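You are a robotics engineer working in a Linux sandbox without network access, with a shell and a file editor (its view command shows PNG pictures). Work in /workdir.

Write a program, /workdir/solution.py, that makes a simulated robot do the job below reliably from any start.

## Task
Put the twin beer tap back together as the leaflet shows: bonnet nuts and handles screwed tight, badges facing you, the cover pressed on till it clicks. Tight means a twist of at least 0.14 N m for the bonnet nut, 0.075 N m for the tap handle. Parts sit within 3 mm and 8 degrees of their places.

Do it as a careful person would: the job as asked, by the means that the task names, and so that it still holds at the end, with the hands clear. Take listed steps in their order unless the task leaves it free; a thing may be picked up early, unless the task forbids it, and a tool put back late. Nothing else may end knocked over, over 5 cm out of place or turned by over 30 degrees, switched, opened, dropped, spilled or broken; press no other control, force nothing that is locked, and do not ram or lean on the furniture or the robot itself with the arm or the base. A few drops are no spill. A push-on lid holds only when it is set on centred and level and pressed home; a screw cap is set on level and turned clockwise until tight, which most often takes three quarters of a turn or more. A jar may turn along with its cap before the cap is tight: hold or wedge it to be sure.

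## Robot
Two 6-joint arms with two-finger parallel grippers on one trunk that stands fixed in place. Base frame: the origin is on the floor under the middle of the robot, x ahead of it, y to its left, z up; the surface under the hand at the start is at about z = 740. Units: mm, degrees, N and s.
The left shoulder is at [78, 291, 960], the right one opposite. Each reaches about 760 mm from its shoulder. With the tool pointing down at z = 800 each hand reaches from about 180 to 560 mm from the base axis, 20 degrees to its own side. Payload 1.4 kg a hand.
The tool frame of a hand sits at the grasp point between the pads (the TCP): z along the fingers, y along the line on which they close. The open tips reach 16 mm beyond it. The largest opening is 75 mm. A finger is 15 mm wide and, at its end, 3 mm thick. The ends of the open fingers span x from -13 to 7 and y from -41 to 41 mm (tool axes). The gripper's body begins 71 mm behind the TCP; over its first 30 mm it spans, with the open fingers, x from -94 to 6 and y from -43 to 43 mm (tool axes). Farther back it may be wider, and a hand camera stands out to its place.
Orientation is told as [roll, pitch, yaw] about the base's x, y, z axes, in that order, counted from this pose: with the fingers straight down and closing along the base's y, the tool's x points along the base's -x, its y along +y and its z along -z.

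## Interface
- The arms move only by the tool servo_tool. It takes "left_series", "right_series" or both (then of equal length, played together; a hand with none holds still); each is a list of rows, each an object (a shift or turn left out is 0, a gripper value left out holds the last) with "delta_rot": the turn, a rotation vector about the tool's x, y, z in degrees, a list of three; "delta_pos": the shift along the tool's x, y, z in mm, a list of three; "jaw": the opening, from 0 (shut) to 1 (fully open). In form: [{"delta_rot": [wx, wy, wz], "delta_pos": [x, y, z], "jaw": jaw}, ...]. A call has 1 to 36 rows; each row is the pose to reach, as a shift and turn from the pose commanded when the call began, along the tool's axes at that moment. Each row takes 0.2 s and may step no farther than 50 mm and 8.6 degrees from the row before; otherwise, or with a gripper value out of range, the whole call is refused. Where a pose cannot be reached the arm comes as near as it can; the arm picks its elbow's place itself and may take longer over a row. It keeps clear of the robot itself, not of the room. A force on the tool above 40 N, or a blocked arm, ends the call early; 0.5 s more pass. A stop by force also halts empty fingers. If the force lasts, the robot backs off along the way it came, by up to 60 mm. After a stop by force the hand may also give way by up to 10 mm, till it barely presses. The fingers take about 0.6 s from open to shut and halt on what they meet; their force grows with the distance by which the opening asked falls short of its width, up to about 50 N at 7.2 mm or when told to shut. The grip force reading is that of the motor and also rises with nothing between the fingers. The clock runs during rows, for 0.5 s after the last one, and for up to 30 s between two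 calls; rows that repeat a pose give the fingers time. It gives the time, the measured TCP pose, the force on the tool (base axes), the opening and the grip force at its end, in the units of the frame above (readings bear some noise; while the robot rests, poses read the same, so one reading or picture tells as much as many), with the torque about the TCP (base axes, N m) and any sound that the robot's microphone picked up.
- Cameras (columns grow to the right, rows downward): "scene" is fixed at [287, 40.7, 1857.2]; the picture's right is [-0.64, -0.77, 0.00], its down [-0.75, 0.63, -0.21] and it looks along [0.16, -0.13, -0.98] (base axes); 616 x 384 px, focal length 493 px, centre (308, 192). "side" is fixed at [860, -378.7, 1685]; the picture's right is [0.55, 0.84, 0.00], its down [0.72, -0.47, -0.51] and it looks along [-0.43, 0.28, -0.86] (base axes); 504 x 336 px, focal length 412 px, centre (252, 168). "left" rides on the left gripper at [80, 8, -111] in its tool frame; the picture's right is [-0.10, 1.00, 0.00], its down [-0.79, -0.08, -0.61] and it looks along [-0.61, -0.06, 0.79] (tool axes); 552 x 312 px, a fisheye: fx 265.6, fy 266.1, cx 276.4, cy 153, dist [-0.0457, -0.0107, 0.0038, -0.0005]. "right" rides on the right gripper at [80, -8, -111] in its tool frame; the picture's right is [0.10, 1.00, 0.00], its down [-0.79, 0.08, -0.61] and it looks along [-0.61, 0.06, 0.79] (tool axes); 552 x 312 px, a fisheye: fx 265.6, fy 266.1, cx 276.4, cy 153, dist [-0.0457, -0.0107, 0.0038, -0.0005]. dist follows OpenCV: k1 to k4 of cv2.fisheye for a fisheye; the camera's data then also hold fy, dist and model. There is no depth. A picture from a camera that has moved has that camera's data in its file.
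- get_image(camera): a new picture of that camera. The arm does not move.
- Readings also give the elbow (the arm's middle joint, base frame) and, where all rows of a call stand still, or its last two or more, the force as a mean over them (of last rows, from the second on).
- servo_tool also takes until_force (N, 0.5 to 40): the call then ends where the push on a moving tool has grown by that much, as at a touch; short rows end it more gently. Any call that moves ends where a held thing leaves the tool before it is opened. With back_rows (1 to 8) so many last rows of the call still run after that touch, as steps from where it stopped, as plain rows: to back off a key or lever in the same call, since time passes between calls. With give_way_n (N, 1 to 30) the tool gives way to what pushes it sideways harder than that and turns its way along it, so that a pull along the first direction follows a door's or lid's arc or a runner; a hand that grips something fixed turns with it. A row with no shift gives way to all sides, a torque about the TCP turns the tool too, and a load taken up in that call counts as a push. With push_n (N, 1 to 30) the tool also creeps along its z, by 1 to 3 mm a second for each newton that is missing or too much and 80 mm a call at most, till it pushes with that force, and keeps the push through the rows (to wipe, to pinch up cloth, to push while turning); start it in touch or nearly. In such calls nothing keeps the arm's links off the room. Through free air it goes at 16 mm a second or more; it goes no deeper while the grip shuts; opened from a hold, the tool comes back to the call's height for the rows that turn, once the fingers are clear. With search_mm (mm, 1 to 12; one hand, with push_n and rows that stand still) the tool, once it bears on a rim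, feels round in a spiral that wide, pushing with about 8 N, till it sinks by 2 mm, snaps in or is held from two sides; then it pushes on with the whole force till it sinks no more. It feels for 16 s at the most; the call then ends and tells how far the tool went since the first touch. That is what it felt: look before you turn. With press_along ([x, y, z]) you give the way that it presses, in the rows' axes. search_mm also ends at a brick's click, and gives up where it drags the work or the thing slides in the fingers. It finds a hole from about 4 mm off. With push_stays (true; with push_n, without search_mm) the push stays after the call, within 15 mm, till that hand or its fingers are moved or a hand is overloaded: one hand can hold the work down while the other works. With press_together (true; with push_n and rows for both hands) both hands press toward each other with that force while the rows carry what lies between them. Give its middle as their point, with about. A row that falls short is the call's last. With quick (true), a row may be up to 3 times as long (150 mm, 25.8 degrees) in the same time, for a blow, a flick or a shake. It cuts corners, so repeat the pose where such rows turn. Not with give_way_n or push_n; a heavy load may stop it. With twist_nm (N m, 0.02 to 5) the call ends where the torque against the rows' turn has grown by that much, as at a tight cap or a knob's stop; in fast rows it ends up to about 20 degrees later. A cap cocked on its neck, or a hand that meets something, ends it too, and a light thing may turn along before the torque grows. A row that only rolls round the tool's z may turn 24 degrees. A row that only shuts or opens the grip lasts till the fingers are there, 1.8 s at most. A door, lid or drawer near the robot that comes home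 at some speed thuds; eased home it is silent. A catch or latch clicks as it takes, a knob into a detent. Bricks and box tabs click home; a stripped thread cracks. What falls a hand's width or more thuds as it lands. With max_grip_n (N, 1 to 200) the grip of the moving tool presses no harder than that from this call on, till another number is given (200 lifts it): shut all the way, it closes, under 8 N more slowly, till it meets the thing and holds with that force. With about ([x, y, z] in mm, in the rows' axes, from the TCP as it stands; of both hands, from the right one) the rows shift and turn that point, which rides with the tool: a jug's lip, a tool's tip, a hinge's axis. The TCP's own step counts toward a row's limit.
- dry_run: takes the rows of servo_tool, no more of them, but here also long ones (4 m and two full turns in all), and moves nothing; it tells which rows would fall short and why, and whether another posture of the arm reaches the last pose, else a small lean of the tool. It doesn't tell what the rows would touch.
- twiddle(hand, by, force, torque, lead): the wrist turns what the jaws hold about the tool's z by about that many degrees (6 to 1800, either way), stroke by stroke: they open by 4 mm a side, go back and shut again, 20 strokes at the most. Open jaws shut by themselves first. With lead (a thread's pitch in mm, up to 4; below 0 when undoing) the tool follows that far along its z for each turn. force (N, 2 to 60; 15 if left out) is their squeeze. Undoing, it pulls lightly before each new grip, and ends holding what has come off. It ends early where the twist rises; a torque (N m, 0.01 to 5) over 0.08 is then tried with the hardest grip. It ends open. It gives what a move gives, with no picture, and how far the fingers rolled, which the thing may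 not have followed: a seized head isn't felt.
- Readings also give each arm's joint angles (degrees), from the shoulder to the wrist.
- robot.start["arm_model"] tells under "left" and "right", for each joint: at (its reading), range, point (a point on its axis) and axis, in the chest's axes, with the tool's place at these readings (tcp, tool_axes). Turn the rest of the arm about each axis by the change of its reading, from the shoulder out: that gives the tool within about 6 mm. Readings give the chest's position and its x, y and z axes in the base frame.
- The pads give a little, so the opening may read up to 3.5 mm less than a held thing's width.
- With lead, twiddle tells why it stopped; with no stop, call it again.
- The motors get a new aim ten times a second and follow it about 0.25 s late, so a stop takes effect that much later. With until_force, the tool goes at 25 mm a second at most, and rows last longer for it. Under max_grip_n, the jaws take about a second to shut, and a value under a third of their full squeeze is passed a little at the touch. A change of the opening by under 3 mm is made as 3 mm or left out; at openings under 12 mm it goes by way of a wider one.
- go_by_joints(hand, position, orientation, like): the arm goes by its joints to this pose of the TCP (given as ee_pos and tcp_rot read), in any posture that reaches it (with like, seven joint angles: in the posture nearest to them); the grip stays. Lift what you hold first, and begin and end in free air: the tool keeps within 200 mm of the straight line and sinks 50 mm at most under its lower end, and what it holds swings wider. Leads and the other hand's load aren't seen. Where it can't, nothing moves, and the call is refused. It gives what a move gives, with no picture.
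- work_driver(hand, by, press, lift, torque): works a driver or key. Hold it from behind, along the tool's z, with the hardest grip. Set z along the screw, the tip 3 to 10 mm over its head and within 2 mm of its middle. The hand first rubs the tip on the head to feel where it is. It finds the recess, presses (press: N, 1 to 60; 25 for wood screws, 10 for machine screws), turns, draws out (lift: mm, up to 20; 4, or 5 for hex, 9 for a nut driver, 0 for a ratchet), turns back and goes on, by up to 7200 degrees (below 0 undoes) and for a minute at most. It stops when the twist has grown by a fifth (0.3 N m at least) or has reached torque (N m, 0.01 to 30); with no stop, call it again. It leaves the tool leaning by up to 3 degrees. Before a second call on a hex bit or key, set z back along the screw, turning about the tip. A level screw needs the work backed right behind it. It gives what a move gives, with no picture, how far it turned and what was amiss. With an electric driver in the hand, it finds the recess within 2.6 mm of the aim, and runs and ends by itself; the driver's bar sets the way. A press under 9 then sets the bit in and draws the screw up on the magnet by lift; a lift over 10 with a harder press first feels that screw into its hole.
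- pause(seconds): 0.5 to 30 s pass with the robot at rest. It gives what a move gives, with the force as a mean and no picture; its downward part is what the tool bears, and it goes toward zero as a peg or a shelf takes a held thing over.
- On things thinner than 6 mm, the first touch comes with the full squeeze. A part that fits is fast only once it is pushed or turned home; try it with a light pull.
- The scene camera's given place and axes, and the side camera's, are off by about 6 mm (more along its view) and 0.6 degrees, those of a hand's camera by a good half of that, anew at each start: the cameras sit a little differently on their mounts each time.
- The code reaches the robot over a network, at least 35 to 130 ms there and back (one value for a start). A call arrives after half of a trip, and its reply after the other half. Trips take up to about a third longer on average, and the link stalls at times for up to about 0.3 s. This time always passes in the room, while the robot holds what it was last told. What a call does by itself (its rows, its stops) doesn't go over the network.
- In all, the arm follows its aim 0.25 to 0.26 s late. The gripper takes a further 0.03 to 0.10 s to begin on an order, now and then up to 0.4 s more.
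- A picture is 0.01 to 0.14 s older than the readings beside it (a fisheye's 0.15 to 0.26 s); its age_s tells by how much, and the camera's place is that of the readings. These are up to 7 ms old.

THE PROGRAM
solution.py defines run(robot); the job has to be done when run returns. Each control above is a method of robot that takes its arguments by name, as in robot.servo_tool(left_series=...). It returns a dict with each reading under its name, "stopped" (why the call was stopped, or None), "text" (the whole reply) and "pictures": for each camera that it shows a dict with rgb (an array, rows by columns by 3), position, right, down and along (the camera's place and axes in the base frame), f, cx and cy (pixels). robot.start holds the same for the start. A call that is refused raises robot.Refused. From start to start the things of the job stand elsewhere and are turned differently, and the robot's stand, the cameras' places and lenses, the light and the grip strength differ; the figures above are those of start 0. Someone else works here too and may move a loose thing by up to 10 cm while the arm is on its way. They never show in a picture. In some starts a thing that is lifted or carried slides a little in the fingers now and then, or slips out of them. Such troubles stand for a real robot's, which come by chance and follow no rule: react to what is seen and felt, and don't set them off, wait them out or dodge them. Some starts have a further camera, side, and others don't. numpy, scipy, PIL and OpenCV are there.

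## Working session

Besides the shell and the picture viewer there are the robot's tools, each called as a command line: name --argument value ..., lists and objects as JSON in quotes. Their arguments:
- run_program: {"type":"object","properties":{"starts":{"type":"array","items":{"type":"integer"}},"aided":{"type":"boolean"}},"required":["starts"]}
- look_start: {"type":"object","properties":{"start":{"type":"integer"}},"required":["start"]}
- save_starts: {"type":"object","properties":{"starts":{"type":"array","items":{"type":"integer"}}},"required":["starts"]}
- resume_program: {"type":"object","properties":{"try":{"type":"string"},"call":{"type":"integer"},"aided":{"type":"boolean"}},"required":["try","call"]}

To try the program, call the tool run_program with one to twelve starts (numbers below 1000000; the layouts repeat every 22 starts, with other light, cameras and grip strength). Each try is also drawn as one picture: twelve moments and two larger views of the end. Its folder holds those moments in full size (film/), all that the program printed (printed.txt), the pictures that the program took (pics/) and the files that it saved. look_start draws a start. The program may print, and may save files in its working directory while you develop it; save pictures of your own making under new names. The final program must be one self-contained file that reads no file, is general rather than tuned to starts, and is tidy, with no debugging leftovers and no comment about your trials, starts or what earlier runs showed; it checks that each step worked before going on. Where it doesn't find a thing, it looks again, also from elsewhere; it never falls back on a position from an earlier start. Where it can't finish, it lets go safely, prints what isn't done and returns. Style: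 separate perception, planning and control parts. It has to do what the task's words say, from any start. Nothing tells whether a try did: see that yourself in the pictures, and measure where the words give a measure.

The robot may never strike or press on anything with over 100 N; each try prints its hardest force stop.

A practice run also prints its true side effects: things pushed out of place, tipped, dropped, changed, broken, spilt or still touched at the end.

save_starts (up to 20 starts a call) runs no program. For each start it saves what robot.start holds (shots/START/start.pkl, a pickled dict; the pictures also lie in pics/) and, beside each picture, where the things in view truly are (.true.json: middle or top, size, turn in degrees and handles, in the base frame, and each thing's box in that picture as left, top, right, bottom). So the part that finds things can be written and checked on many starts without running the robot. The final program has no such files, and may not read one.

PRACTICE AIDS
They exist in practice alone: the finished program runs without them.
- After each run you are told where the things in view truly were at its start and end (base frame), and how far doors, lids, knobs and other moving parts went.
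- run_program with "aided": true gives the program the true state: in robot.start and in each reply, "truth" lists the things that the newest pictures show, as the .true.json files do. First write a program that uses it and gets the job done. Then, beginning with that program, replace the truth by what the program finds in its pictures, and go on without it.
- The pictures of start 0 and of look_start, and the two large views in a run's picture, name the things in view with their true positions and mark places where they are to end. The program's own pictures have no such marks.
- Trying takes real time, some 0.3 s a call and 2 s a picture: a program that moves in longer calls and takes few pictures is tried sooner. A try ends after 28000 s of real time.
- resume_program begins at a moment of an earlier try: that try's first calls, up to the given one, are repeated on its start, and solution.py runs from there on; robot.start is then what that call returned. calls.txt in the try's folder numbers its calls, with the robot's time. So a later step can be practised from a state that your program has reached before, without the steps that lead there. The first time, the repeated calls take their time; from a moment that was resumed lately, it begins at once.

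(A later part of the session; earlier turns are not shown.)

```bash
cd /workdir; cat src/c_fit.py src/d_survey.py
```

```text
# ----------------------------------------------------------------------------
# Perception: pictures, and fitting the edges of a model to them
# ----------------------------------------------------------------------------

ANY = (-9.0, 9.0)
COLOURS = {"mat": ((-0.2, 0.11), (-0.15, 0.15), ANY), "wood": ((0.36, 0.66), (-0.42, -0.08), ANY),
           "brass": ((0.3, 0.7), (-1.0, -0.3), ANY), "grey": ((0.12, 0.4), (-0.12, 0.3), ANY),
           "paper": ((0.12, 0.4), (-0.15, 0.25), (0.25, 9.0)), "red": ((0.7, 9.0), (-0.3, 0.4), ANY),
           "black": ((0.09, 0.4), (-0.1, 0.35), (-9.0, 0.0)), "white": ((0.1, 0.38), (-0.1, 0.3), (0.1, 9.0)),
           "yellow": ((0.3, 0.75), (-9.0, -0.55), ANY), "blue": ((-9.0, 0.15), (0.3, 9.0), ANY)}


def look_up(image, uv):
    """Values of an image at pixel positions of any shape; zero outside it."""
    flat = np.ascontiguousarray(uv, np.float32).reshape(-1, 2)
    rows = np.resize(flat, (-(-len(flat) // 256) or 1, 256, 2)) if len(flat) else np.zeros((1, 256, 2), np.float32)
    found = cv2.remap(image, rows, None, cv2.INTER_LINEAR, borderMode=cv2.BORDER_CONSTANT)
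    return found.reshape((-1,) + image.shape[2:])[:len(flat)].reshape(uv.shape[:-1] + image.shape[2:])


class Picture:
    """A picture with its lens and the best known pose of its camera."""

    def __init__(self, name, data):
        self.rgb = np.asarray(data["rgb"])[..., :3]
        self.data = {k: v for k, v in data.items() if k != "rgb"}  # DBG
        self.focal = np.array([data["f"], data.get("fy", data["f"])], float)
        self.middle = np.array([data["cx"], data["cy"]], float)
        self.dist = list(data["dist"]) if data.get("model") == "fisheye" else None
        left, _, right = np.linalg.svd(np.array([data["right"], data["down"], data["along"]], float).T)
        self.camera = Pose(data["position"], left @ right)
        self.given, self.name = self.camera, name
        self.joints = self.tool = self.width = None
        self.colours = {}
        self.free = np.zeros(self.rgb.shape[:2], np.float32)
        self.free[2:-2, 2:-2] = 1
        if self.dist:
            v, u = np.mgrid[:self.rgb.shape[0], :self.rgb.shape[1]]
            self.free[np.hypot(u - self.middle[0], v - self.middle[1]) > self.focal[0]] = 0
        self.inside = self.free.copy()
        self.smooth = cv2.GaussianBlur(self.rgb.astype(np.float32), (0, 0), 0.7)
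        red, green, blue = cv2.split(self.smooth)
        light = (red + green + blue) / 3
        level = cv2.GaussianBlur(light, (0, 0), 4)[..., None] + 20
        layers = np.dstack([0.7 * light, 1.6 * (red - green), 1.2 * (blue - green)])
        self.slope_u = cv2.Sobel(layers, cv2.CV_32F, 1, 0) / (8 * level)
        self.slope_v = cv2.Sobel(layers, cv2.CV_32F, 0, 1) / (8 * level)

    @cached_property
    def tones(self):
        """Redness, blueness and lightness of each pixel, in logarithms, measured against the green mat."""
        logs = np.log(self.smooth + 8)
        tones = np.dstack([logs[..., 0] - logs[..., 1], logs[..., 2] - logs[..., 1], logs.mean(2)])
        samples = tones[::3, ::3].reshape(-1, 3)
        green = samples[(samples[:, 0] < -0.07) & (samples[:, 1] < -0.06) & (samples[:, 2] > 3.3)]
        return tones - (np.median(green, 0) if len(green) > 200 else np.float32([-0.19, -0.19, 4.3]))

    def colour(self, name):
        """How much each pixel looks like this material, from 0 to 1."""
        if name not in self.colours:
            likeness = 1.0
            for tone, (low, high), soft in zip(cv2.split(self.tones), COLOURS[name], (0.08, 0.08, 0.2)):
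                likeness = likeness * np.clip(np.minimum(tone - low, high - tone) / soft + 0.5, 0, 1)
            self.colours[name] = likeness
        return self.colours[name]

    def _bend(self, t):
        k, t2 = self.dist, t * t
        return 1 + t2 * (k[0] + t2 * (k[1] + t2 * (k[2] + t2 * k[3])))

    def lens(self, points):
        """Pixels of points given in the camera's frame."""
        if self.dist:
            off = np.hypot(points[..., 0], points[..., 1]) + 1e-9
            t = np.minimum(np.arctan2(off, points[..., 2]), 1.6)
            scale = t * self._bend(t) / off
        else:
            scale = 1 / np.maximum(points[..., 2], 1.0)
        return self.middle + self.focal * points[..., :2] * scale[..., None]

    def pixels(self, points):
        return self.lens(self.camera.inv(points))

    def rays(self, uv):
        flat = (np.asarray(uv, float) - self.middle) / self.focal
        depth = np.ones(flat.shape[:-1])
        if self.dist:
            t = off = np.minimum(np.linalg.norm(flat, axis=-1), 1.3) + 1e-9
            for _ in range(8):
                t = off / self._bend(t)
            depth = off / np.tan(t)
        return unit(np.concatenate([flat, depth[..., None]], -1)) @ self.camera.R.T

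    def at_height(self, uv, z):
        rays = self.rays(uv)
        return self.camera.p + rays * ((z - self.camera.p[2]) / np.minimum(rays[..., 2], -0.02))[..., None]

    def scale_at(self, point):
        """Pixels per millimetre at a point."""
        return self.focal[0] / norm(point - self.camera.p)

    def cover(self, points, margin, mask=None):
        """Marks the outline round these points as hidden."""
        mask, seen = self.free if mask is None else mask, self.camera.inv(points)
        seen = seen[seen[:, 2] > 0]
        if len(seen):
            hull = cv2.convexHull(np.clip(self.lens(seen), -2000, 3000).round().astype(np.int32))
            cv2.fillConvexPoly(mask, hull, 0)
            cv2.polylines(mask, [hull], True, 0, 2 * margin + 1)

    def cover_balls(self, balls):
        for ball, uv in zip(balls, self.pixels(balls[:, :3])):
            if (ball[:3] - self.camera.p) @ self.camera.axis > ball[3] and np.abs(uv).max() < 3000:
                cv2.circle(self.free, tuple(uv.round().astype(int)), round((ball[3] + 18) * self.scale_at(ball[:3])), 0, -1)

    @cached_property
    def directed_edges(self):
        strengths = []
        for nu, nv, _ in circle(16)[:8].astype(np.float32):
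            across, along = self.slope_u * nu + self.slope_v * nv, self.slope_v * nu - self.slope_u * nv
            strength = np.sqrt(np.einsum("ijk,ijk->ij", across, across)) - np.sqrt(np.einsum("ijk,ijk->ij", along, along))
            strengths.append(np.clip(strength, 0, 0.06))
        return strengths

    @lru_cache(maxsize=16)
    def edge_maps(self, blur):
        """For each of eight directions, how much more edge there is near each pixel than farther round it."""
        return np.array([(cv2.GaussianBlur(strength, (0, 0), blur) - cv2.blur(strength, (25, 25))) * self.free
                         for strength in self.directed_edges])

    def edge_strength(self, uv, normals):
        """How clearly the picture has an edge at these pixels that runs across these normals."""
        du, dv = look_up(self.slope_u, uv), look_up(self.slope_v, uv)
        nu, nv = normals[..., :1].astype(np.float32), normals[..., 1:].astype(np.float32)
        across, along = du * nu + dv * nv, dv * nu - du * nv
        return np.maximum(np.sqrt((across * across).sum(-1)) - 0.7 * np.sqrt((along * along).sum(-1)), 0)


class Outline:
    """Edge points of one thing in one picture, linearised about the thing's pose in the camera's frame."""

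    def __init__(self, picture, points, tangents, pose, weight=1.0, masked=True):
        self.picture, self.pose = picture, pose
        seen = pose(points)
        uv = picture.lens(seen)
        keep = look_up(picture.free if masked else picture.inside, uv) > 0.9
        seen, self.uv = seen[keep], uv[keep]
        slope = np.stack([picture.lens(seen + 0.01 * axis) - self.uv for axis in np.eye(3)], -1) / 0.01
        along = np.einsum("nij,nj->ni", slope, tangents[keep] @ pose.R.T)
        self.normals = unit(along[:, ::-1] * [1, -1])
        self.jacobian = np.concatenate([slope, np.radians(np.cross((seen - pose.p)[:, None], slope))], 2)
        self.weight = np.minimum(np.linalg.norm(along, axis=1) / 1.2, 1.0) * weight

    def profiles(self, reach, step):
        offsets = np.arange(-reach, reach + 1e-6, step)
        uv = self.uv[:, None] + offsets[None, :, None] * self.normals[:, None]
        return offsets, self.picture.edge_strength(uv, self.normals[:, None])

    def edges_near(self, reach):
        """Offsets along the normals, and how likely an edge lies at each (zero except at peaks)."""
        offsets, strength = self.profiles(reach, 0.5)
        before, here, after = strength[:, :-2], strength[:, 1:-1], strength[:, 2:]
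        peak = (here > before) & (here >= after)
        fine = 0.25 * (after - before) / np.maximum(2 * here - before - after, 1e-6)
        return offsets[1:-1] + np.where(peak, fine, 0), np.where(peak, here ** 2 / (here ** 2 + 0.04 ** 2), 0)


def twist_between(a, b):
    spin = b.R @ a.R.T
    return np.r_[b.p - a.p, np.degrees([spin[2, 1] - spin[1, 2], spin[0, 2] - spin[2, 0], spin[1, 0] - spin[0, 1]]) / 2]


def linearised(poses_of, outlines_of, x):
    """The outlines at state x, and how the pixels of each move as x changes."""
    poses = poses_of(x)
    outlines = outlines_of(x, poses)
    nudged = [poses_of(x + 1e-3 * axis) for axis in np.eye(len(x))]
    return outlines, [o.jacobian @ np.array([twist_between(poses[i], n[i]) for n in nudged]).T * 1e3
                      for i, o in enumerate(outlines)]


def edge_doubt(poses_of, outlines_of, mean, covariance):
    """By how many pixels the edges may be off; None if too few are in view."""
    J = np.concatenate(linearised(poses_of, outlines_of, mean)[1]).reshape(-1, len(mean))
    return float(np.sqrt(((J @ covariance) * J).sum(1).mean())) if len(J) > 40 else None


def search_edges(poses_of, outlines_of, mean, covariance, effort=1.0):
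    """A state near which model edges lie on picture edges, found by random tries that narrow down."""
    random, root = np.random.default_rng(0), np.linalg.cholesky(covariance)
    x, best = np.array(mean, float), np.zeros((1, len(mean)))
    for blur, shrink, count in ((3.5, 1.1, 6000), (2.5, 0.4, 3000), (1.8, 0.2, 2000), (1.2, 0.08, 2000)):
        outlines, slopes = linearised(poses_of, outlines_of, x)
        count = round(count * effort)
        tries = best[random.integers(len(best), size=count)] + shrink * random.standard_normal((count, len(x)))
        steps, scores = (mean - x + tries @ root.T).astype(np.float32), -0.004 * (tries ** 2).sum(1)
        thin = slice(None, None, sum(len(o.uv) for o in outlines) // 700 + 1)
        for o, J in zip(outlines, slopes):
            if len(o.uv):
                direction = np.round(np.arctan2(o.normals[thin, 1], o.normals[thin, 0]) * 8 / np.pi).astype(int) % 8
                u, v = (np.clip(steps @ J[thin, k].T.astype(np.float32) + np.float32(o.uv[thin, k] + 0.5), 0,
                                o.picture.free.shape[1 - k] - 1).astype(np.int32) for k in (0, 1))
                scores += o.picture.edge_maps(blur)[direction, v, u] @ o.weight[thin]
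        best = tries[np.argsort(-scores)[:8]]
        x = mean + root @ best[0]
    return x


def fit_edges(poses_of, outlines_of, mean, information, spreads, start=None):
    """Finds the state at which model edges lie on picture edges, under a Gaussian prior.

    poses_of(x) gives each thing's pose in its camera's frame and outlines_of(x, poses) their Outlines.
    The spreads (pixels) narrow from round to round.
    Returns the state, its information matrix and, for each outline, (its weight on edges, its whole weight).
    """
    x = np.array(mean if start is None else start, float)
    posterior, support = information, []
    for spread in spreads:
        outlines, slopes = linearised(poses_of, outlines_of, x)
        J = np.concatenate([np.einsum("ni,nij->nj", o.normals, slope) for o, slope in zip(outlines, slopes)])
        weight = np.concatenate([o.weight for o in outlines])
        if len(J) < 8:
            return x, information, [(0.0, 0.0)] * len(outlines)
        offsets, likely = (np.concatenate(part) for part in zip(*(o.edges_near(2.5 * spread + 1) for o in outlines)))
        step = np.zeros(len(x))
        for _ in range(6):
            share = likely * np.exp(-0.5 * ((offsets - (J @ step)[:, None]) / spread) ** 2)
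            total = share.sum(1)
            found = total / (total + 0.15)
            pull = found * weight / spread ** 2 / 3
            posterior = information + J.T @ (J * pull[:, None])
            target = (share * offsets).sum(1) / (total + 1e-9)
            step = np.linalg.solve(posterior, J.T @ (pull * target) + information @ (mean - x))
        x = x + step
        ends = np.cumsum([len(o.uv) for o in outlines])[:-1]
        support = [(float(a @ b), float(b.sum())) for a, b in zip(np.split(found, ends), np.split(weight, ends))]
    return x, posterior, support


def information_of(*deviations):
    return np.diag(1.0 / np.concatenate([np.atleast_1d(d) for d in deviations]).astype(float) ** 2)


def nudged_pose(pose, x):
    """The pose shifted by x[:3] and turned about its own origin by x[3:6]."""
    return Pose(pose.p + x[:3], rotation(x[3:6]) @ pose.R)


# ----------------------------------------------------------------------------
# Perception: the fixed things, and how far the arms' readings are off
# ----------------------------------------------------------------------------

def grid(xs, ys, z):
    return [(x, y, z) for x in xs for y in ys]


TAP_LOOK = [("brass", 1.0, grid((-8, 0, 8), (-8, 0, 8), BOSS_TOP)),
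            ("grey", 1.0, grid((-12, 12), (-95, -70, -40, 40, 70, 95), 78) + grid((-45,), (-100, -35, 0, 35, 100), 6)),
            ("grey", 1.0, grid((-35, -55, -76, -95, -115), (-TAP_Y, TAP_Y), 72)),
            ("grey", -1.0, grid((-100, -130), (-120, -20, 20, 120), 30) + grid((-30, 30), (-140, 140), 30))]
BOARD_LOOK = [("wood", 2.0, grid((-65, -30, 10, 65), (-105, -50, 0, 50, 105), BOARD_TOP)),
              ("wood", -1.0, grid((-87, 87), (-100, -35, 35, 100), 5) + grid((-60, 0, 60), (-127, 127), 5)),
              ("mat", 1.0, grid((-87, 87), (-100, -35, 35, 100), 5) + grid((-60, 0, 60), (-127, 127), 5))]
LEAFLET_LOOK = [("paper", 2.0, [(x, y, 1.37 * x) for x in (8, 50, 110, 180) for y in (-198, -100, 0, 100, 198)]),
                ("mat", 1.0, grid((-14,), (-190, -100, 0, 100, 190), 0)),
                ("paper", -1.0, [(x, y, 1.37 * x) for x in (10, 60, 120) for y in (-226, 226)])]


def place_on_table(pictures, look, yaws, allowed=lambda places: True):
    """The (x, y, yaw) at which a pattern of colours best matches the pictures, and the match from -1 to 1."""
    layers = [[(2 * cv2.GaussianBlur(picture.colour(colour), (0, 0), 1.0) - 1) * picture.free
               for colour, _, _ in look] for picture in pictures]

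    def match(tries):
        c, s = np.cos(np.radians(tries[:, 2:])), np.sin(np.radians(tries[:, 2:]))
        total = 0.0
        for k, (_, weight, points) in enumerate(look):
            x, y, z = np.array(points, float).T
            world = np.stack([tries[:, :1] + c * x - s * y, tries[:, 1:2] + s * x + c * y, 0 * c + z + TABLE], -1)
< truncated lines 282-285 >
...um(seen, 1)).mean(1)
        return np.where(allowed(tries * [1, 1, 0]), total / sum(abs(weight) for _, weight, _ in look), -1)

    places = np.array(grid(np.arange(150.0, 950, 16), np.arange(-800.0, 800, 16), 0))
    places = places[allowed(places) & (places[:, 0] > 0)]
    tries = np.concatenate([places + [0, 0, yaw] for yaw in yaws])
    scores = np.concatenate([match(part) for part in np.array_split(tries, len(yaws))])
    random = np.random.default_rng(0)
    for spread in (8, 4, 2):
        best = tries[np.argsort(-scores)[:20]]
        tries = np.concatenate([best, best.repeat(40, 0) + random.normal(0, spread, (800, 3)) * [1, 1, 0.6]])
        scores = match(tries)
    return tries[np.argmax(scores)], float(scores.max())


def find_mount(shots, given):
    """The pose of a hand's camera in the frame of its fingers, from (picture, opening) pairs."""
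    outlines = [finger_outline(width) for _, width in shots]
    shifts = np.array([(x, y, z) for x in np.arange(-10.0, 11) for y in np.arange(-8.0, 9) for z in np.arange(-12.0, 13, 2)])
    scores = 0
    for (picture, _), (points, tangents) in zip(shots, outlines):
        outline = Outline(picture, points, tangents, given.inv, masked=False)
        strength = cv2.GaussianBlur(np.minimum(outline.profiles(60, 1.0)[1], 0.06), (5, 1), 1.2)
        across = np.einsum("ni,nij->jn", outline.normals, outline.jacobian[..., :3])
        index = np.clip(-shifts @ given.R @ across + 60.5, 0, 120).astype(int)
        scores = scores + strength[np.arange(len(strength)), index].sum(1)
    x, _, support = fit_edges(
        lambda x: [nudged_pose(given, x).inv] * len(shots),
        lambda x, poses: [Outline(shot[0], *edges, pose, masked=False)
                          for shot, edges, pose in zip(shots, outlines, poses)],
        np.zeros(6), information_of([3.5] * 3, [0.25] * 3), (2.5, 2, 1.5, 1, 0.8),
        start=np.r_[shifts[np.argmax(scores)], 0, 0, 0])
    return nudged_pose(given, x), share_of(support)


def share_of(support):
    return sum(found for found, _ in support) / (sum(whole for _, whole in support) + 1e-6)


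def slots(sizes):
    ends = np.cumsum(list(sizes.values()))
    return {name: np.arange(end - size, end) for (name, size), end in zip(sizes.items(), ends)}


class Survey:
    """One estimate, improved by every picture, of where things are and how the arms' readings err.

    An arm's errors are six lasting joint offsets, six that fade as the joint moves, a shift of the fingers,
    a shift and tilt of its base, and the sag of its wrist. One part at a time is followed, lying or in a hand.
    """

    ARM = [1.2, 1.2, 1.2, 1.8, 1.8, 2.5, 0.2, 0.15, 0.15, 0.25, 0.25, 0.25, 2, 1, 2, 8, 5, 3, 0.5, 0.8, 0.5]
    CAMERA, THING = [6, 6, 9, 0.6, 0.6, 0.6], [25, 25, 4]
    DEVIATIONS = {"left": ARM, "right": ARM, "scene": CAMERA, "side": CAMERA,
                  "tap": THING, "left board": THING, "right board": THING, "part": [5] * 6}
    SLOTS = slots({name: len(deviations) for name, deviations in DEVIATIONS.items()})
    FADING, SAG = 12.0, 0.7

    def __init__(self):
        self.covariance = np.diag(np.concatenate(list(self.DEVIATIONS.values())) ** 2)
        self.x = np.zeros(len(self.covariance))
        self.shapes = {"tap": TAP, "left board": BOARDS["left"], "right board": BOARDS["right"]}
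        self.mounts, self.joints, self.known, self.furniture = {}, {}, [], {}
        self.leaflet, self.part_pose, self.holder = None, Pose(), None

    def state(self, name, x=None):
        return (self.x if x is None else x)[self.SLOTS[name]]

    def pose(self, name, x=None):
        if name != "part":
            return on_table(*self.state(name, x))
        return self.frame(self.holder, x) @ nudged_pose(self.part_pose, self.state(name, x))

    def frame(self, hand, x=None):
        return self.tool(hand, self.joints[hand], x) if hand else Pose()

    @property
    def held(self):
        """The pose of the followed part in the tool that holds it."""
        return nudged_pose(self.part_pose, self.state("part"))

    def _fade(self, side, shares, deviations):
        kept, play = np.ones(len(self.x)), self.SLOTS[side][6:12]
        kept[play] = shares
        self.x *= kept
        self.covariance *= np.outer(kept, kept)
        self.covariance[play, play] += np.square(deviations) * (1 - kept[play] ** 2)

    def moved(self, side, joints):
        """Lets the passing part of the joint offsets fade with the way that each joint has gone."""
        self._fade(side, np.exp(-np.abs(joints - self.joints.get(side, joints)) / self.FADING), self.ARM[6:12])
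        self.joints[side] = joints

    def strained(self, side, scale):
        """Allows for the arm's having bent under a load, or having sprung back if the scale is 1."""
        self._fade(side, 0.0, scale * np.array(self.ARM[6:12]))

    def _offsets(self, joints, error):
        offsets = error[:6] + error[6:12]
        offsets[3] += (self.SAG + error[20]) * math.sin(math.radians(joints[1:4].sum()))
        return offsets

    @staticmethod
    def _base(side, error):
        return Pose(error[15:18]).turned(rx(error[18]) @ ry(error[19]), shoulder(side))

    def tool(self, side, joints, x=None):
        """The true pose of a tool whose joints read like this."""
        error = self.state(side, x)
        return self._base(side, error) @ forward(joints + self._offsets(joints, error), side) @ Pose(error[12:15])

    def joints_for(self, side, pose):
        """What the joints read when the tool truly has this pose; None if the arm is too short."""
        error = self.state(side)
        joints = inverse(self._base(side, error).inv @ pose @ Pose(-error[12:15]), side)
        return None if joints is None else joints - self._offsets(joints - self._offsets(joints, error), error)

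    def camera(self, picture, x=None):
        if picture.name in SIDES:
            return self.tool(picture.name, picture.joints, x) @ self.mounts[picture.name]
        return nudged_pose(picture.given, self.state(picture.name, x))

    def place(self, picture):
        picture.camera = self.camera(picture)
        if picture.name in SIDES:
            picture.tool = picture.camera @ self.mounts[picture.name].inv

    def solids(self):
        found = [solid for name in self.known for solid in self.shapes[name].at(self.pose(name))]
        return found + [solid for solids in self.furniture.values() for solid in solids]

    def ground(self, points):
        """The height of the table, a board or the tap's plate under these points."""
        heights = np.full(points.shape[:-1], TABLE)
        for name in self.known:
            corners, local = self.shapes[name].hulls[0], self.pose(name).inv(points)
            over = ((local > corners[0]) & (local < corners[-1]))[..., :2].all(-1)
            heights[over] = TABLE + corners[-1, 2]
        return heights

    def find_walls(self, pictures):
        """Takes whatever lies beyond the mat's left and right edges for walls."""
        tap, reaches = self.pose("tap"), np.arange(300.0, 1100, 10)
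        for s in (1, -1):
            points = tap(np.array(grid(np.arange(-330.0, 200, 25), s * reaches, 0)).reshape(-1, len(reaches), 3))
            seen = green = 0
            for picture in pictures:
                uv = picture.pixels(points)
                seen = seen + look_up(picture.free, uv).sum(0)
                green = green + look_up(picture.free * picture.colour("mat"), uv).sum(0)
            bare = (seen > 4) & (green < 0.3 * seen)
            edges = reaches[:-3][bare[:-3] & bare[1:-2] & bare[3:]]
            dbg("wall", s, edges[:1])  # DBG
            if len(edges):
                wall = Box((-900, s * (edges[0] - 20), 0), (900, s * (edges[0] + 500), 2000), None)
                self.furniture["wall %d" % s] = moved_solids(wall.solids, tap)

    def find_tap(self, pictures):
        """Looks for the tap and the leaflet by their colours; tells whether the tap was found."""
        tap, match = place_on_table(pictures, TAP_LOOK, np.arange(-90, 91, 10))
        dbg("tap", tap, match)  # DBG
        if match > 0.4:
            self.reset("tap", tap, [15, 15, 3])
        return match > 0.4

    def find_others(self, pictures):
        """Looks for the boards, the leaflet and the walls."""
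        tap, yaw = self.pose("tap"), self.state("tap")[2]
        self.known = ["tap"]
        for side in SIDES:
            board, match = place_on_table(pictures, BOARD_LOOK, yaw + np.arange(-50, 51, 10),
                                          lambda places: tap.inv(places)[:, 1] * sign_of(side) > 100)
            dbg(side, "board", board, match)  # DBG
            if match > 0.4:
                self.reset(side + " board", board, [6, 6, 2.5])
        leaflet, match = place_on_table(pictures, LEAFLET_LOOK, yaw + np.arange(-30, 31, 10),
                                        lambda places: np.abs(tap.inv(places)[:, :2] - [280, 0]).max(1) < 220)
        dbg("leaflet", leaflet, match)  # DBG
        if match > 0.3:
            self.leaflet = on_table(*leaflet)(LEAFLET)
            self.furniture["leaflet"] = [hull_planes(self.leaflet)]
        self.find_walls(pictures)

    def reset(self, name, state, deviations):
        slot = self.SLOTS[name]
        self.x[slot], self.covariance[slot], self.covariance[:, slot] = state, 0, 0
        self.loosen(name, deviations)
        if name not in self.known + ["part"]:
            self.known.append(name)

    def loosen(self, name, deviations):
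        """Allows for a thing having moved by about this much."""
        self.covariance[self.SLOTS[name], self.SLOTS[name]] += np.square(deviations)

    def follow(self, shape, pose, deviations):
        """Begins to follow a part that lies at about this pose."""
        self.shapes["part"], self.part_pose, self.holder = shape, pose, None
        self.reset("part", 0, deviations)

    def mount(self, shape, pose):
        """Makes a part one with the tap."""
        self.shapes["tap"] = Shape(*self.shapes["tap"].pieces, Fixed(shape, pose))

    def _slopes(self, measure):
        base = measure(self.x)
        return base, np.array([measure(self.x + 1e-3 * axis) - base for axis in np.eye(len(self.x))]).T * 1e3

    def hand_over(self, hand):
        """From now on the followed part rides with this hand, or stays where it is if that is None."""
        def relative(x):
            return self.frame(hand, x).inv @ self.pose("part", x)

        pose, change = relative(self.x), np.eye(len(self.x))
        change[self.SLOTS["part"]] = self._slopes(lambda x: twist_between(pose, relative(x)))[1]
        self.covariance = change @ self.covariance @ change.T
        self.part_pose, self.holder, self.x[self.SLOTS["part"]] = pose, hand, 0

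    def observe(self, measure, deviations):
        """Takes in that measure(state) is zero, within these deviations."""
        miss, slopes = self._slopes(lambda x: np.atleast_1d(measure(x)))
        spread = slopes @ self.covariance @ slopes.T + np.diag(np.atleast_1d(deviations) ** 2.0)
        gain = np.linalg.solve(spread, slopes @ self.covariance).T
        self.x, self.covariance = self.x - gain @ miss, self.covariance - gain @ spread @ gain.T

    def _problem(self, pictures, names, others=()):
        """The states that bear on these things in these pictures, and the functions that fit_edges needs."""
        owners = {picture.name for picture in pictures} | set(names) | ({self.holder} if "part" in names else set())
        active = np.concatenate([slot for name, slot in self.SLOTS.items() if name in owners])
        fixed = self.solids() + list(others)
        part = self.shapes["part"].at(self.pose("part")) if "part" in names or self.holder else []
        hand = moved_solids(hand_solids(pictures[0].width), self.frame(self.holder)) if self.holder else []
        blockers = {name: Solids(fixed + (hand if name == "part" else part)) for name in names}

        def poses_of(values):
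            x = self.x.copy()
            x[active] = values
            things = [self.pose(name, x) for name in names]
            return [self.camera(picture, x).inv @ thing for picture in pictures for thing in things]

        def outlines_of(_, poses):
            found = []
            for (picture, name), seen in zip(itertools.product(pictures, names), poses):
                points, tangents = self.shapes[name].edges(seen, np.zeros(3))
                keep = ~blockers[name].hide(self.pose(name)(points), self.pose(name)(seen.inv.p), 1.0)
                found.append(Outline(picture, points[keep], tangents[keep], seen, masked=not (name == "part" and hand)))
            return found

        return active, (poses_of, outlines_of, self.x[active]), self.covariance[np.ix_(active, active)]

    def _update(self, active, values, information):
        before = self.covariance[np.ix_(active, active)]
        gain = np.linalg.solve(before, self.covariance[active]).T
        self.x = self.x + gain @ (values - self.x[active])
        self.covariance = self.covariance - gain @ (before - np.linalg.inv(information)) @ gain.T
        self.covariance = (self.covariance + self.covariance.T) / 2

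    def align(self, pictures):
        """Brings the estimate near the truth by matching the tap in several pictures at once; gives the fit."""
        active, problem, covariance = self._problem(pictures, ["tap"])
        prior = np.linalg.inv(covariance)
        values, information, support = fit_edges(*problem, prior, (3.0, 2.0, 1.5, 1.2), search_edges(*problem, covariance))
        dbg("align", [p.name for p in pictures], np.round(support).tolist(), share_of(support))  # DBG
        if share_of(support) > 0.5:
            self._update(active, values, 0.98 * prior + 0.02 * information)
        return share_of(support)

    def improve(self, picture, names=("tap",), others=()):
        """Fits these things to a picture, in which the solids `others` may hide them; gives each one's fit."""
        if picture.name in SIDES:
            self.moved(picture.name, picture.joints)
        active, problem, covariance = self._problem([picture], names, others)
        doubt = edge_doubt(*problem, covariance)
        if doubt is None:
            return {}
        start = search_edges(*problem, covariance) if doubt > 3 else None
        values, information, support = fit_edges(*problem, np.linalg.inv(covariance), (3, 2, 1.4, 1, 0.8), start)
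        dbg("improve", picture.name, "doubt %.1f" % doubt, list(names), np.round(support).tolist())  # DBG
        fits = {name: found / whole for name, (found, whole) in zip(names, support) if whole > 0}
        good = [name for name in names if fits.get(name, 1) >= 0.4]
        if len(good) < len(names):
            return {**fits, **(self.improve(picture, good, others) if good else {})}
        self._update(active, values, information)
        self.place(picture)
        return fits
```

```bash
cd /workdir; cat src/e_parts.py src/m_paths.py src/n_grasps.py
```

```text
# ----------------------------------------------------------------------------
# Perception: the loose parts
# ----------------------------------------------------------------------------

class Part:
    """A part, where it is, and how well it matched the pictures there."""

    def __init__(self, kind, pose, match=1.0):
        self.kind, self.pose, self.match, self.still = kind, pose, match, True

    @property
    def middle(self):
        return self.pose((0, 0, self.kind.height / 2))

    @property
    def tilt(self):
        return angle(self.pose.axis, UP)

    def flipped(self):
        return Part(self.kind, self.pose @ Pose((0, 0, self.kind.height), rx(180)), self.match)

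    def solids(self):
        return self.kind.shape.at(self.pose)

    def hulls(self):
        return [self.pose(hull) for hull in self.kind.shape.hulls]


class Sight:
    """A picture as evidence for parts: +1 where it has their colour, -1 where not, 0 where it cannot tell."""

    def __init__(self, picture, survey, hulls):
        self.picture, self.maps = picture, {}
        self.plain, self.off_plate = picture.free.copy(), np.ones_like(picture.free)
        plate, *tap = (survey.pose("tap")(hull) for hull in TAP.hulls)
        for hull in tap + list(hulls) + [survey.leaflet] * (survey.leaflet is not None):
            picture.cover(hull, 1, self.plain)
        picture.cover(plate, 1, self.off_plate)

    def evidence(self, colour):
        """The evidence, and beside it its weight."""
        if colour not in self.maps:
            likeness = self.picture.colour(colour)
            weight = self.plain * self.off_plate if colour == "grey" else self.plain
            if colour == "red":
                weight = np.maximum(weight, (likeness > 0.5) * self.picture.free)
            self.maps[colour] = np.dstack([(2 * likeness - 1) * weight, weight]).astype(np.float32)
        return self.maps[colour]

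    def worth(self, point, colour):
        """How much the picture can tell of a part at this point."""
        weight = look_up(self.evidence(colour), self.picture.pixels(point + 12 * circle(8)))[:, 1].mean()
        return weight * min(self.picture.scale_at(point), 1.5)


def frames_along(axes):
    across = unit(np.cross(np.where(np.abs(axes[:, 2:]) < 0.99, UP, EY), axes))
    return np.stack([across, np.cross(axes, across), axes], -1)


def match_poses(kind, sights, middles, axes):
    """How much more, from -1 to 1, the pictures show a part's colour within each pose's outline than round it."""
    frames = frames_along(axes).transpose(0, 2, 1).astype(np.float32)
    points, normals = middles[:, None].astype(np.float32) + kind.points @ frames, kind.normals @ frames
    sums = np.zeros((2, len(middles), 2))
    for sight in sights:
        picture, evidence = sight.picture, sight.evidence(kind.colour)
        view = unit(picture.camera.p - middles)
        facing = np.einsum("nmi,ni->nm", normals, view.astype(np.float32))
        skyward = 2 * facing * normals[..., 2] > view[:, 2:] + 0.1
        shares = np.maximum(facing, 0) * kind.areas * np.where(kind.looks == MIRROR, np.where(skyward, 1, -0.5), kind.looks)
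        shares /= np.maximum(shares, 0).sum(1, keepdims=True) + 1e-6
        seen = look_up(evidence, picture.pixels(points))
        sideways = unit(np.cross(axes, view) + 1e-6)
        ways = circle(12)[:, :2] @ np.stack([sideways, np.cross(view, sideways)], 1)
        along = np.einsum("nki,ni->nk", ways, axes)[..., None]
        ends = np.where(np.abs(along) < 1e-3, 0, np.sign(along)) * axes[:, None] * kind.height / 2
        rim = unit(ways - along * axes[:, None]) * kind.radius + ways * (2 + 1.5 / picture.scale_at(middles[0]))
        halo = look_up(evidence, picture.pixels(middles[:, None] + ends + rim))
        worth = min(picture.scale_at(middles[0]), 1.5)
        sums[0] += worth * np.einsum("nm,nmi->ni", np.maximum(shares, 0), seen)
        sums[1] += worth * (np.einsum("nm,nmi->ni", np.maximum(-shares, 0), seen) + halo.mean(1))
    inside, outside = sums[..., 0] / (sums[..., 1] + 0.1)
    return (inside - outside) / 2


def rest_poses(kind, survey, tries):
    """The middles and axes of a part set down as in each (x, y, tilt, bearing)."""
    tilt, bearing = np.radians(tries[:, 2:4]).T
    axes = np.stack([np.sin(tilt) * np.cos(bearing), np.sin(tilt) * np.sin(bearing), np.cos(tilt)], 1)
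    outline = np.concatenate([circle(8) * kind.radius_at(z) + UP * (z - kind.height / 2)
                              for z in np.linspace(0, kind.height, 2 + int(kind.height // 25))])
    points = tries[:, None, :3] * [1, 1, 0] + outline @ frames_along(axes).transpose(0, 2, 1)
    return np.column_stack([tries[:, :2], (survey.ground(points) - points[..., 2]).max(1)]), axes


def resting_tilts(kind):
    """The tilts at which a part lies still by itself, and the range in which it may lean on something."""
    if kind is HANDLE:
        return [87.0], (70, 104)
    if kind is COVER:
        return [0.0], (8, 35)
    return [0.0, 90.0], (10, 75 if kind.height < 20 else 110)


def guess_poses(kind, sights, survey, near, spread, count=500):
    """For each way of resting, the part near a point that best matches the pictures; the best one first."""
    sights = sorted(sights, key=lambda sight: -sight.worth(near, kind.colour))[:4]
    random, found = np.random.default_rng(0), []
    still, leaning_range = resting_tilts(kind)
    for low, high in [(tilt, tilt) for tilt in still] + [leaning_range]:
        size = count if high else count // 3
        tries = np.column_stack([near[:2] + random.normal(0, spread, (size, 2)), random.uniform(low, high, size),
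                                 random.uniform(0, 360, size)])
        for scale in (1.0, 0.5, 0.25, None):
            middles, axes = rest_poses(kind, survey, tries)
            scores = match_poses(kind, sights, middles, axes)
            order = np.argsort(-scores)
            if scale is None or scores[order[0]] < 0.2:
                break
            best = tries[order[:10]]
            turned = best + [0, 0, 0, 180]
            steps = random.normal(0, scale, (size // 30 * 10, 4)) * [0.4 * spread, 0.4 * spread, 10, 15]
            tries = np.concatenate([best, turned, best.repeat(size // 30, 0) + steps])
            tries[:, 2] = np.clip(tries[:, 2], low, high)
        frame = frames_along(axes[order[:1]])[0]
        pose = Pose(middles[order[0]] - frame[:, 2] * kind.height / 2, frame)
        found.append(Part(kind, pose, scores[order[0]] - (0.05 if low < high else 0.0)))
    return sorted(found, key=lambda part: -part.match)


def colour_spots(sights, survey, colour, height, limit):
    """Points at this height over the ground where the pictures agree on a colour, with mat or wood round them."""
    xs, ys = np.arange(110.0, 900, 4), np.arange(-780.0, 780, 4)
    points = np.array(grid(xs, ys, 0)).reshape(len(xs), len(ys), 3)
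    points[..., 2] = survey.ground(points) + height
    total = backing = weights = 0
    for sight in sights:
        picture = sight.picture
        uv = picture.pixels(points)
        worth = np.minimum(picture.focal[0] / np.linalg.norm(points - picture.camera.p, axis=2), 1.0)
        seen = look_up(sight.evidence(colour), uv)
        total, weights = total + worth * seen[..., 0], weights + worth * seen[..., 1]
        backing = backing + worth * seen[..., 1] * look_up(picture.colour("mat") + picture.colour("wood"), uv)
    agreed = cv2.GaussianBlur(total / (weights + 0.2), (0, 0), 1.0)
    on_table_top = cv2.blur(backing, (21, 21)) > 0.3 * cv2.blur(weights, (21, 21))
    on_table_top &= Solids(survey.solids() + STAND).distance(points.reshape(-1, 3)).reshape(agreed.shape) > 0
    scores = np.where(on_table_top & (agreed > 0), agreed - 0.5 * cv2.blur(agreed, (15, 15)), 0)
    spots = []
    while len(spots) < limit and scores.max() > 0.1:
        i, j = np.unravel_index(np.argmax(scores), scores.shape)
        spots.append(points[i, j])
        scores[max(i - 5, 0):i + 6, max(j - 5, 0):j + 6] = 0
    return spots


def overlap(a, b):
    """Whether two guesses claim the same place."""
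    return min(Solids(a.solids()).distance([b.middle])[0], Solids(b.solids()).distance([a.middle])[0]) < 4


def find_parts(sights, survey, kinds, limit=10):
    """Likely places of parts of these kinds. One that overlaps a better guess is trusted less."""
    guesses = []
    for kind in kinds:
        for spot in colour_spots(sights, survey, kind.colour, 28 if kind is NUT else 8, limit):
            guesses.append(guess_poses(kind, sights, survey, spot, kind.spread, 300)[0])
    parts = []
    for guess in sorted(guesses, key=lambda part: -part.match - 0.001 * (part.kind.height + part.kind.radius)):
        rivals = [part.kind for part in parts if overlap(guess, part)]
        if guess.match > 0.3 and guess.kind not in rivals:
            guess.match -= 0.1 * bool(rivals)
            parts.append(guess)
    return parts


def fit_part(part, sights, survey):
    """The part moved so that its edges lie on those in the pictures, with a match that also counts the edges."""
    kind, pictures, blockers = part.kind, [sight.picture for sight in sights], Solids(survey.solids())
    middle, lift = Pose(part.middle, part.pose.R), Pose((0, 0, -kind.height / 2))
    still = min(abs(part.tilt - tilt) for tilt in resting_tilts(kind)[0] + [180]) < 0.1

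    def pose_at(x):
        return middle.shifted(x[:3]) @ Pose(R=rotation([x[3], x[4], 0])) @ lift

    def poses_of(x):
        return [(picture.camera @ Pose(R=rotation([*x[5 + 2 * k:7 + 2 * k], 0]))).inv @ pose_at(x)
                for k, picture in enumerate(pictures)]

    def outlines_of(x, poses):
        found = []
        for picture, seen in zip(pictures, poses):
            points, tangents = kind.shape.edges(seen, np.zeros(3))
            keep = ~blockers.hide(pose_at(x)(points), picture.camera.p, 1.0)
            found.append(Outline(picture, points[keep], tangents[keep], seen))
        return found

    turns = [12, 12] if not still else [1, 1] if abs(part.pose.axis[2]) > 0.9 else [1.5, 12]
    prior = information_of([4, 4, 0.4 if still else 3], turns, [0.3, 0.3] * len(pictures))
    problem = poses_of, outlines_of, np.zeros(len(prior))
    x, _, support = fit_edges(*problem, prior, (2.5, 2, 1.4, 1, 0.8), search_edges(*problem, np.linalg.inv(prior), 0.2))
    fitted = Part(kind, pose_at(x))
    colour = match_poses(kind, sights, fitted.middle[None], fitted.pose.axis[None])[0]
    fitted.match, fitted.still = (colour + share_of(support)) / 2 - (0.0 if still else 0.03), still
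    fitted.detail = (round(float(colour), 2), round(share_of(support), 2))  # DBG
    return fitted


def measure_part(kind, near, sights, survey):
    """The part of this kind near a point that fits close pictures best."""
    guesses = guess_poses(kind, sights, survey, near, kind.spread)
    if kind in (NUT, FRICTION_RING):
        guesses += [guess.flipped() for guess in guesses if guess.tilt > 45 or kind is FRICTION_RING]
    if kind is NUT:
        guesses.append(min(guesses, key=lambda guess: guess.tilt).flipped())
    fits = [fit_part(guess, sights, survey) for guess in guesses if guess.match > 0.2]
    dbg("measure", kind.name, [(round(f.tilt), round(heading(f.pose.axis)), *f.detail) for f in fits])  # DBG
    return max(fits, key=lambda part: part.match, default=guesses[0])


# ----------------------------------------------------------------------------
# Planning: clearance and paths
# ----------------------------------------------------------------------------

@lru_cache(maxsize=64)
def finger_balls(width):
    """Balls (x, y, z, radius) in the tool frame that stand for the two fingers."""
    balls = []
    for z in (15.3, 11, 6, 0, -7, -15, -25, -36, -48, -60):
        slope, back, thick = (np.interp(-z, -FINGER_LEVELS[:, 0], FINGER_LEVELS[:, k]) for k in (1, 2, 3))
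        radius = min(thick / 2, 17.0 - z)
        for x in np.linspace(slope + radius, back - radius, 3 if z > 5 else 4):
            balls += [(x, s * (width / 2 + thick / 2), z, radius) for s in (1, -1)]
    return np.array(balls)


def palm_balls(side):
    palm = [(x, y, -86, 16) for x in (-80, -56, -32, -8) for y in (-31, 0, 31)]
    back = [(x, y, -120, 24) for x in (-75, -44, -13) for y in (-36, 0, 36)]
    camera = [(x, 8 * sign_of(side), z, r) for x, z, r in ((25, -122, 12), (45, -122, 12), (65, -122, 14), (86, -119, 22))]
    return np.array(palm + back + camera, float)


def link_balls(joints, side):
    """The tool's pose, and balls in the base frame that stand for the forearm and the wrist."""
    tool, (_, elbow, pitch, yaw) = arm_chain(joints, side)
    balls = [np.r_[elbow + share * (pitch - elbow), 42] for share in (0, 0.25, 0.5, 0.75, 1)]
    return tool, np.array(balls + [np.r_[yaw, 45], np.r_[yaw + 0.5 * (yaw - pitch), 42], np.r_[yaw + 35 * tool.axis, 42]])


def upper_arm_balls(joints, side):
    root, elbow = arm_chain(joints, side)[1][:2]
    return np.array([np.r_[root + share * (elbow - root), 40] for share in (0.3, 0.55, 0.8)])


def placed(balls, pose):
    return np.column_stack([pose(balls[:, :3]), balls[:, 3]])


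STAND = Box((-400, -440, 0), (160, 440, 865), None).solids + [
    solid for side in SIDES for solid in rod(72, -100, 55, Pose(shoulder(side)), step=None).solids]


class Room:
    """Everything that one hand has to keep clear of."""

    def __init__(self, solids, balls=np.zeros((0, 4))):
        self.solids, self.balls = Solids(list(solids) + STAND), balls

    def gap(self, balls, table=True):
        """The least distance between these balls and anything in the room."""
        gaps = self.solids.distance(balls[:, :3])
        if table:
            gaps = np.minimum(gaps, balls[:, 2] - TABLE)
        if len(self.balls):
            between = np.linalg.norm(balls[:, None, :3] - self.balls[:, :3], axis=2) - self.balls[:, 3]
            gaps = np.minimum(gaps, between.min(1))
        return float((gaps - balls[:, 3]).min())


JOINT_LEVERS = np.array([8.0, 8.0, 6.0, 5.0, 4.0, 2.5])


def joint_way(a, b):
    return norm((a - b) * JOINT_LEVERS)


def between(a, b, step):
    count = max(1, math.ceil(joint_way(a, b) / step))
    return [a + (b - a) * (k + 1) / count for k in range(count)]


def find_path(start, goal, gap_at, side, margin=22.0):
    """Joint-space corners from start to goal along which gap_at stays roomy; None if there is no such path."""
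    ends = [(joints, gap_at(joints)) for joints in (start, goal)]

    def clear(joints):
        need = min([margin] + [gap - 2 + 0.15 * joint_way(joints, end) for end, gap in ends])
        return gap_at(joints) >= need

    nodes, random = [start, goal], np.random.default_rng(0)
    for end in (start, goal):
        pose = forward(end, side)
        inward = unit((shoulder(side) - pose.p) * [1, 1, 0])
        nodes += [inverse(pose.shifted(UP * up + inward * back), side)
                  for up, back in ((40, 0), (90, 0), (150, 0), (60, 60), (120, 100), (200, 100), (0, 100))]
    nodes += [start + random.uniform() * (goal - start) + random.normal(0, 1, 6) * [12, 20, 15, 20, 10, 10]
              - [0, 15, 0, 0, 0, 0] for _ in range(40)]
    nodes = nodes[:2] + [joints for joints in nodes[2:] if joint_room(joints) > 3 and clear(joints)]
    cost = np.array([[joint_way(a, b) + 30 for b in nodes] for a in nodes])
    checked = set()
    for _ in range(150):
        route, before = [1], dijkstra(cost, indices=0, return_predecessors=True)[1]
        while route[0] > 0:
            route.insert(0, before[route[0]])
        if route[0] < 0:
            return None
        for a, b in zip(route, route[1:]):
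            if (a, b) not in checked and not all(map(clear, between(nodes[a], nodes[b], 20))):
                cost[a, b] = cost[b, a] = np.inf
                break
            checked.add((a, b))
        else:
            return [nodes[k] for k in route]
    return None


def view_pose(mount, target, yaw, lean, distance, upward=14.0):
    """The tool pose from which the hand's camera sees a target beyond the fingertips."""
    sight = mount.R @ [0, -math.sin(math.radians(upward)), math.cos(math.radians(upward))]
    R = leaning(yaw, lean)
    return Pose(target - R @ (mount.p + distance * sight), R)


# ----------------------------------------------------------------------------
# Planning: grasps
# ----------------------------------------------------------------------------

TIP_PINCH, DEEP_PINCH = np.array([1.5, 0.0, 11.8]), np.array([-1.0, 0.0, 8.0])


class Grasp:
    """The tool's pose in a part's frame, the width that the fingers meet, and how much worse than the best it is."""

    def __init__(self, height, R, width, cost=0.0, pinch=TIP_PINCH):
        self.pose, self.width, self.cost = Pose((0, 0, height), R) @ Pose(-pinch), width, cost


def grasps_of(kind):
    leans = np.arange(-130.0, 131, 10)
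    if kind is HANDLE:
        return [Grasp(height, leaning(0, lean), width, cost)
                for height, width, cost in ((11, 16, 0.0), (32, 17.5, 0.6), (50, 20, 0.9)) for lean in leans if abs(lean) > 45]
    if kind is LEVER:
        return [Grasp(52, leaning(spin, lean), 8, lean / 60, DEEP_PINCH) for spin in range(0, 180, 10) for lean in range(0, 71, 10)]
    if kind is BADGE:
        rims = [Grasp(42, rx(roll) @ leaning(0, lean), 50, abs(roll) / 60 + abs(lean) / 90, DEEP_PINCH)
                for roll in range(-60, 61, 10) for lean in range(-10, 91, 10)]
        faces = [Grasp(42, rx(roll) @ leaning(spin, 0), 8, 0.3 + abs(roll) / 120, DEEP_PINCH + [0, 0, 6])
                 for roll in range(-90, 91, 10) for spin in (90, -90)]
        return rims + faces
    height, pinch = {COVER: (9.3, TIP_PINCH), SEAT_RING: (11, TIP_PINCH), FRICTION_RING: (8.3, TIP_PINCH), NUT: (21, DEEP_PINCH)}[kind]
    return [Grasp(height, leaning(0, lean), 2 * kind.radius, abs(lean) / 60, pinch) for lean in leans]


def symmetries_of(kind, flips):
    """The changes of a part's pose that leave it as it is."""
    spins = [Pose(R=rz(spin)) for spin in range(0, 360, 360 if kind is BADGE else 180 if kind is LEVER else 10)]
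    return spins + [Pose((0, 0, kind.height), rx(180)) @ spin for spin in spins if kind.either_way and flips]


GRASPS = {kind: grasps_of(kind) for kind in LOOSE_KINDS + (LEVER, BADGE)}
HAND_CORNERS = np.array([(86, 0, -119), (-85, 45, -80), (-85, -45, -80), (0, 50, -75), (0, -50, -75), (44, 0, -200)])


class Hold:
    """A hand at a part: the tool's pose, the way out from there, the opening on that way, and how awkward it all is."""

    def __init__(self, side, grasp, tool, way, opening, cost):
        self.side, self.grasp, self.tool, self.way, self.opening, self.cost = side, grasp, tool, way, opening, cost


class Reach:
    """Rates the poses of one hand in a room."""

    def __init__(self, survey, side, room):
        self.survey, self.side, self.room, self.palm = survey, side, room, palm_balls(side)

    def posture(self, tool):
        """How awkward the arm is with the tool like this, leaving the fingers aside; infinite if it cannot be."""
        joints = self.survey.joints_for(self.side, tool)
        if joint_room(joints) < 4:
            return np.inf
        gap = self.room.gap(np.concatenate([placed(self.palm, tool), link_balls(joints, self.side)[1]]))
        if gap < 6:
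            return np.inf
        return 5 / joint_room(joints) + 6 / gap + ((joints[4] - 90) / 70) ** 2 + (joints[5] / 130) ** 2

    def finger_gap(self, tool, width):
        return self.room.gap(placed(finger_balls(width), tool))

    def hold(self, grasp, tool, rise, slanting):
        """The best way in and out for this grasp; `slanting` also allows the one along the fingers."""
        cost = self.posture(tool)
        ways = [UP * rise] + [rise * unit(0.4 * UP - tool.axis)] * slanting
        for extra, way in zip((0.0, 1.0), ways if cost < np.inf else ()):
            line = [tool.shifted(way * share) for share in (0, 0.15, 0.35, 0.6, 1)]
            for slack, price in ((16, 0.0), (8, 1.0)):
                if all(self.finger_gap(pose, grasp.width + slack) > 0.8 for pose in line):
                    worst = max(cost, self.posture(line[-1]), self.posture(line[-2]))
                    if worst < np.inf:
                        return Hold(self.side, grasp, tool, way, grasp.width + slack - 2, worst + extra + price)
        return None

    def holds(self, part, rise, slanting=False, flips=True, grasps=None):
        """For each grasp that works on this part, its best Hold."""
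        frames, found = [part.pose @ symmetry for symmetry in symmetries_of(part.kind, flips)], {}
        places, turns = np.array([frame.p for frame in frames]), np.array([frame.R for frame in frames])
        for grasp in GRASPS[part.kind] if grasps is None else grasps:
            corners = places[:, None] + grasp.pose(HAND_CORNERS) @ turns.transpose(0, 2, 1)
            wrist = np.linalg.norm(corners[:, -1] - shoulder(self.side), axis=1)
            likely = np.flatnonzero((corners[..., 2].min(1) > TABLE + 22) & (wrist < 600))
            rated = sorted((self.posture(frames[k] @ grasp.pose), k) for k in likely)
            options = (self.hold(grasp, frames[k] @ grasp.pose, rise, slanting) for cost, k in rated if cost < np.inf)
            options = list(itertools.islice(filter(None, options), 4))
            if options:
                found[grasp] = min(options, key=lambda hold: hold.cost)
        return found


def cheapest_pair(picks, places, fitting=True):
    """The cost of the best grasp that works at both ends, with its two Holds."""
    pairs = [(picks[grasp].cost + places[grasp].cost + grasp.cost * fitting, picks[grasp], places[grasp])
             for grasp in picks if grasp in places]
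    return min(pairs, key=lambda pair: pair[0], default=(np.inf, None, None))
```

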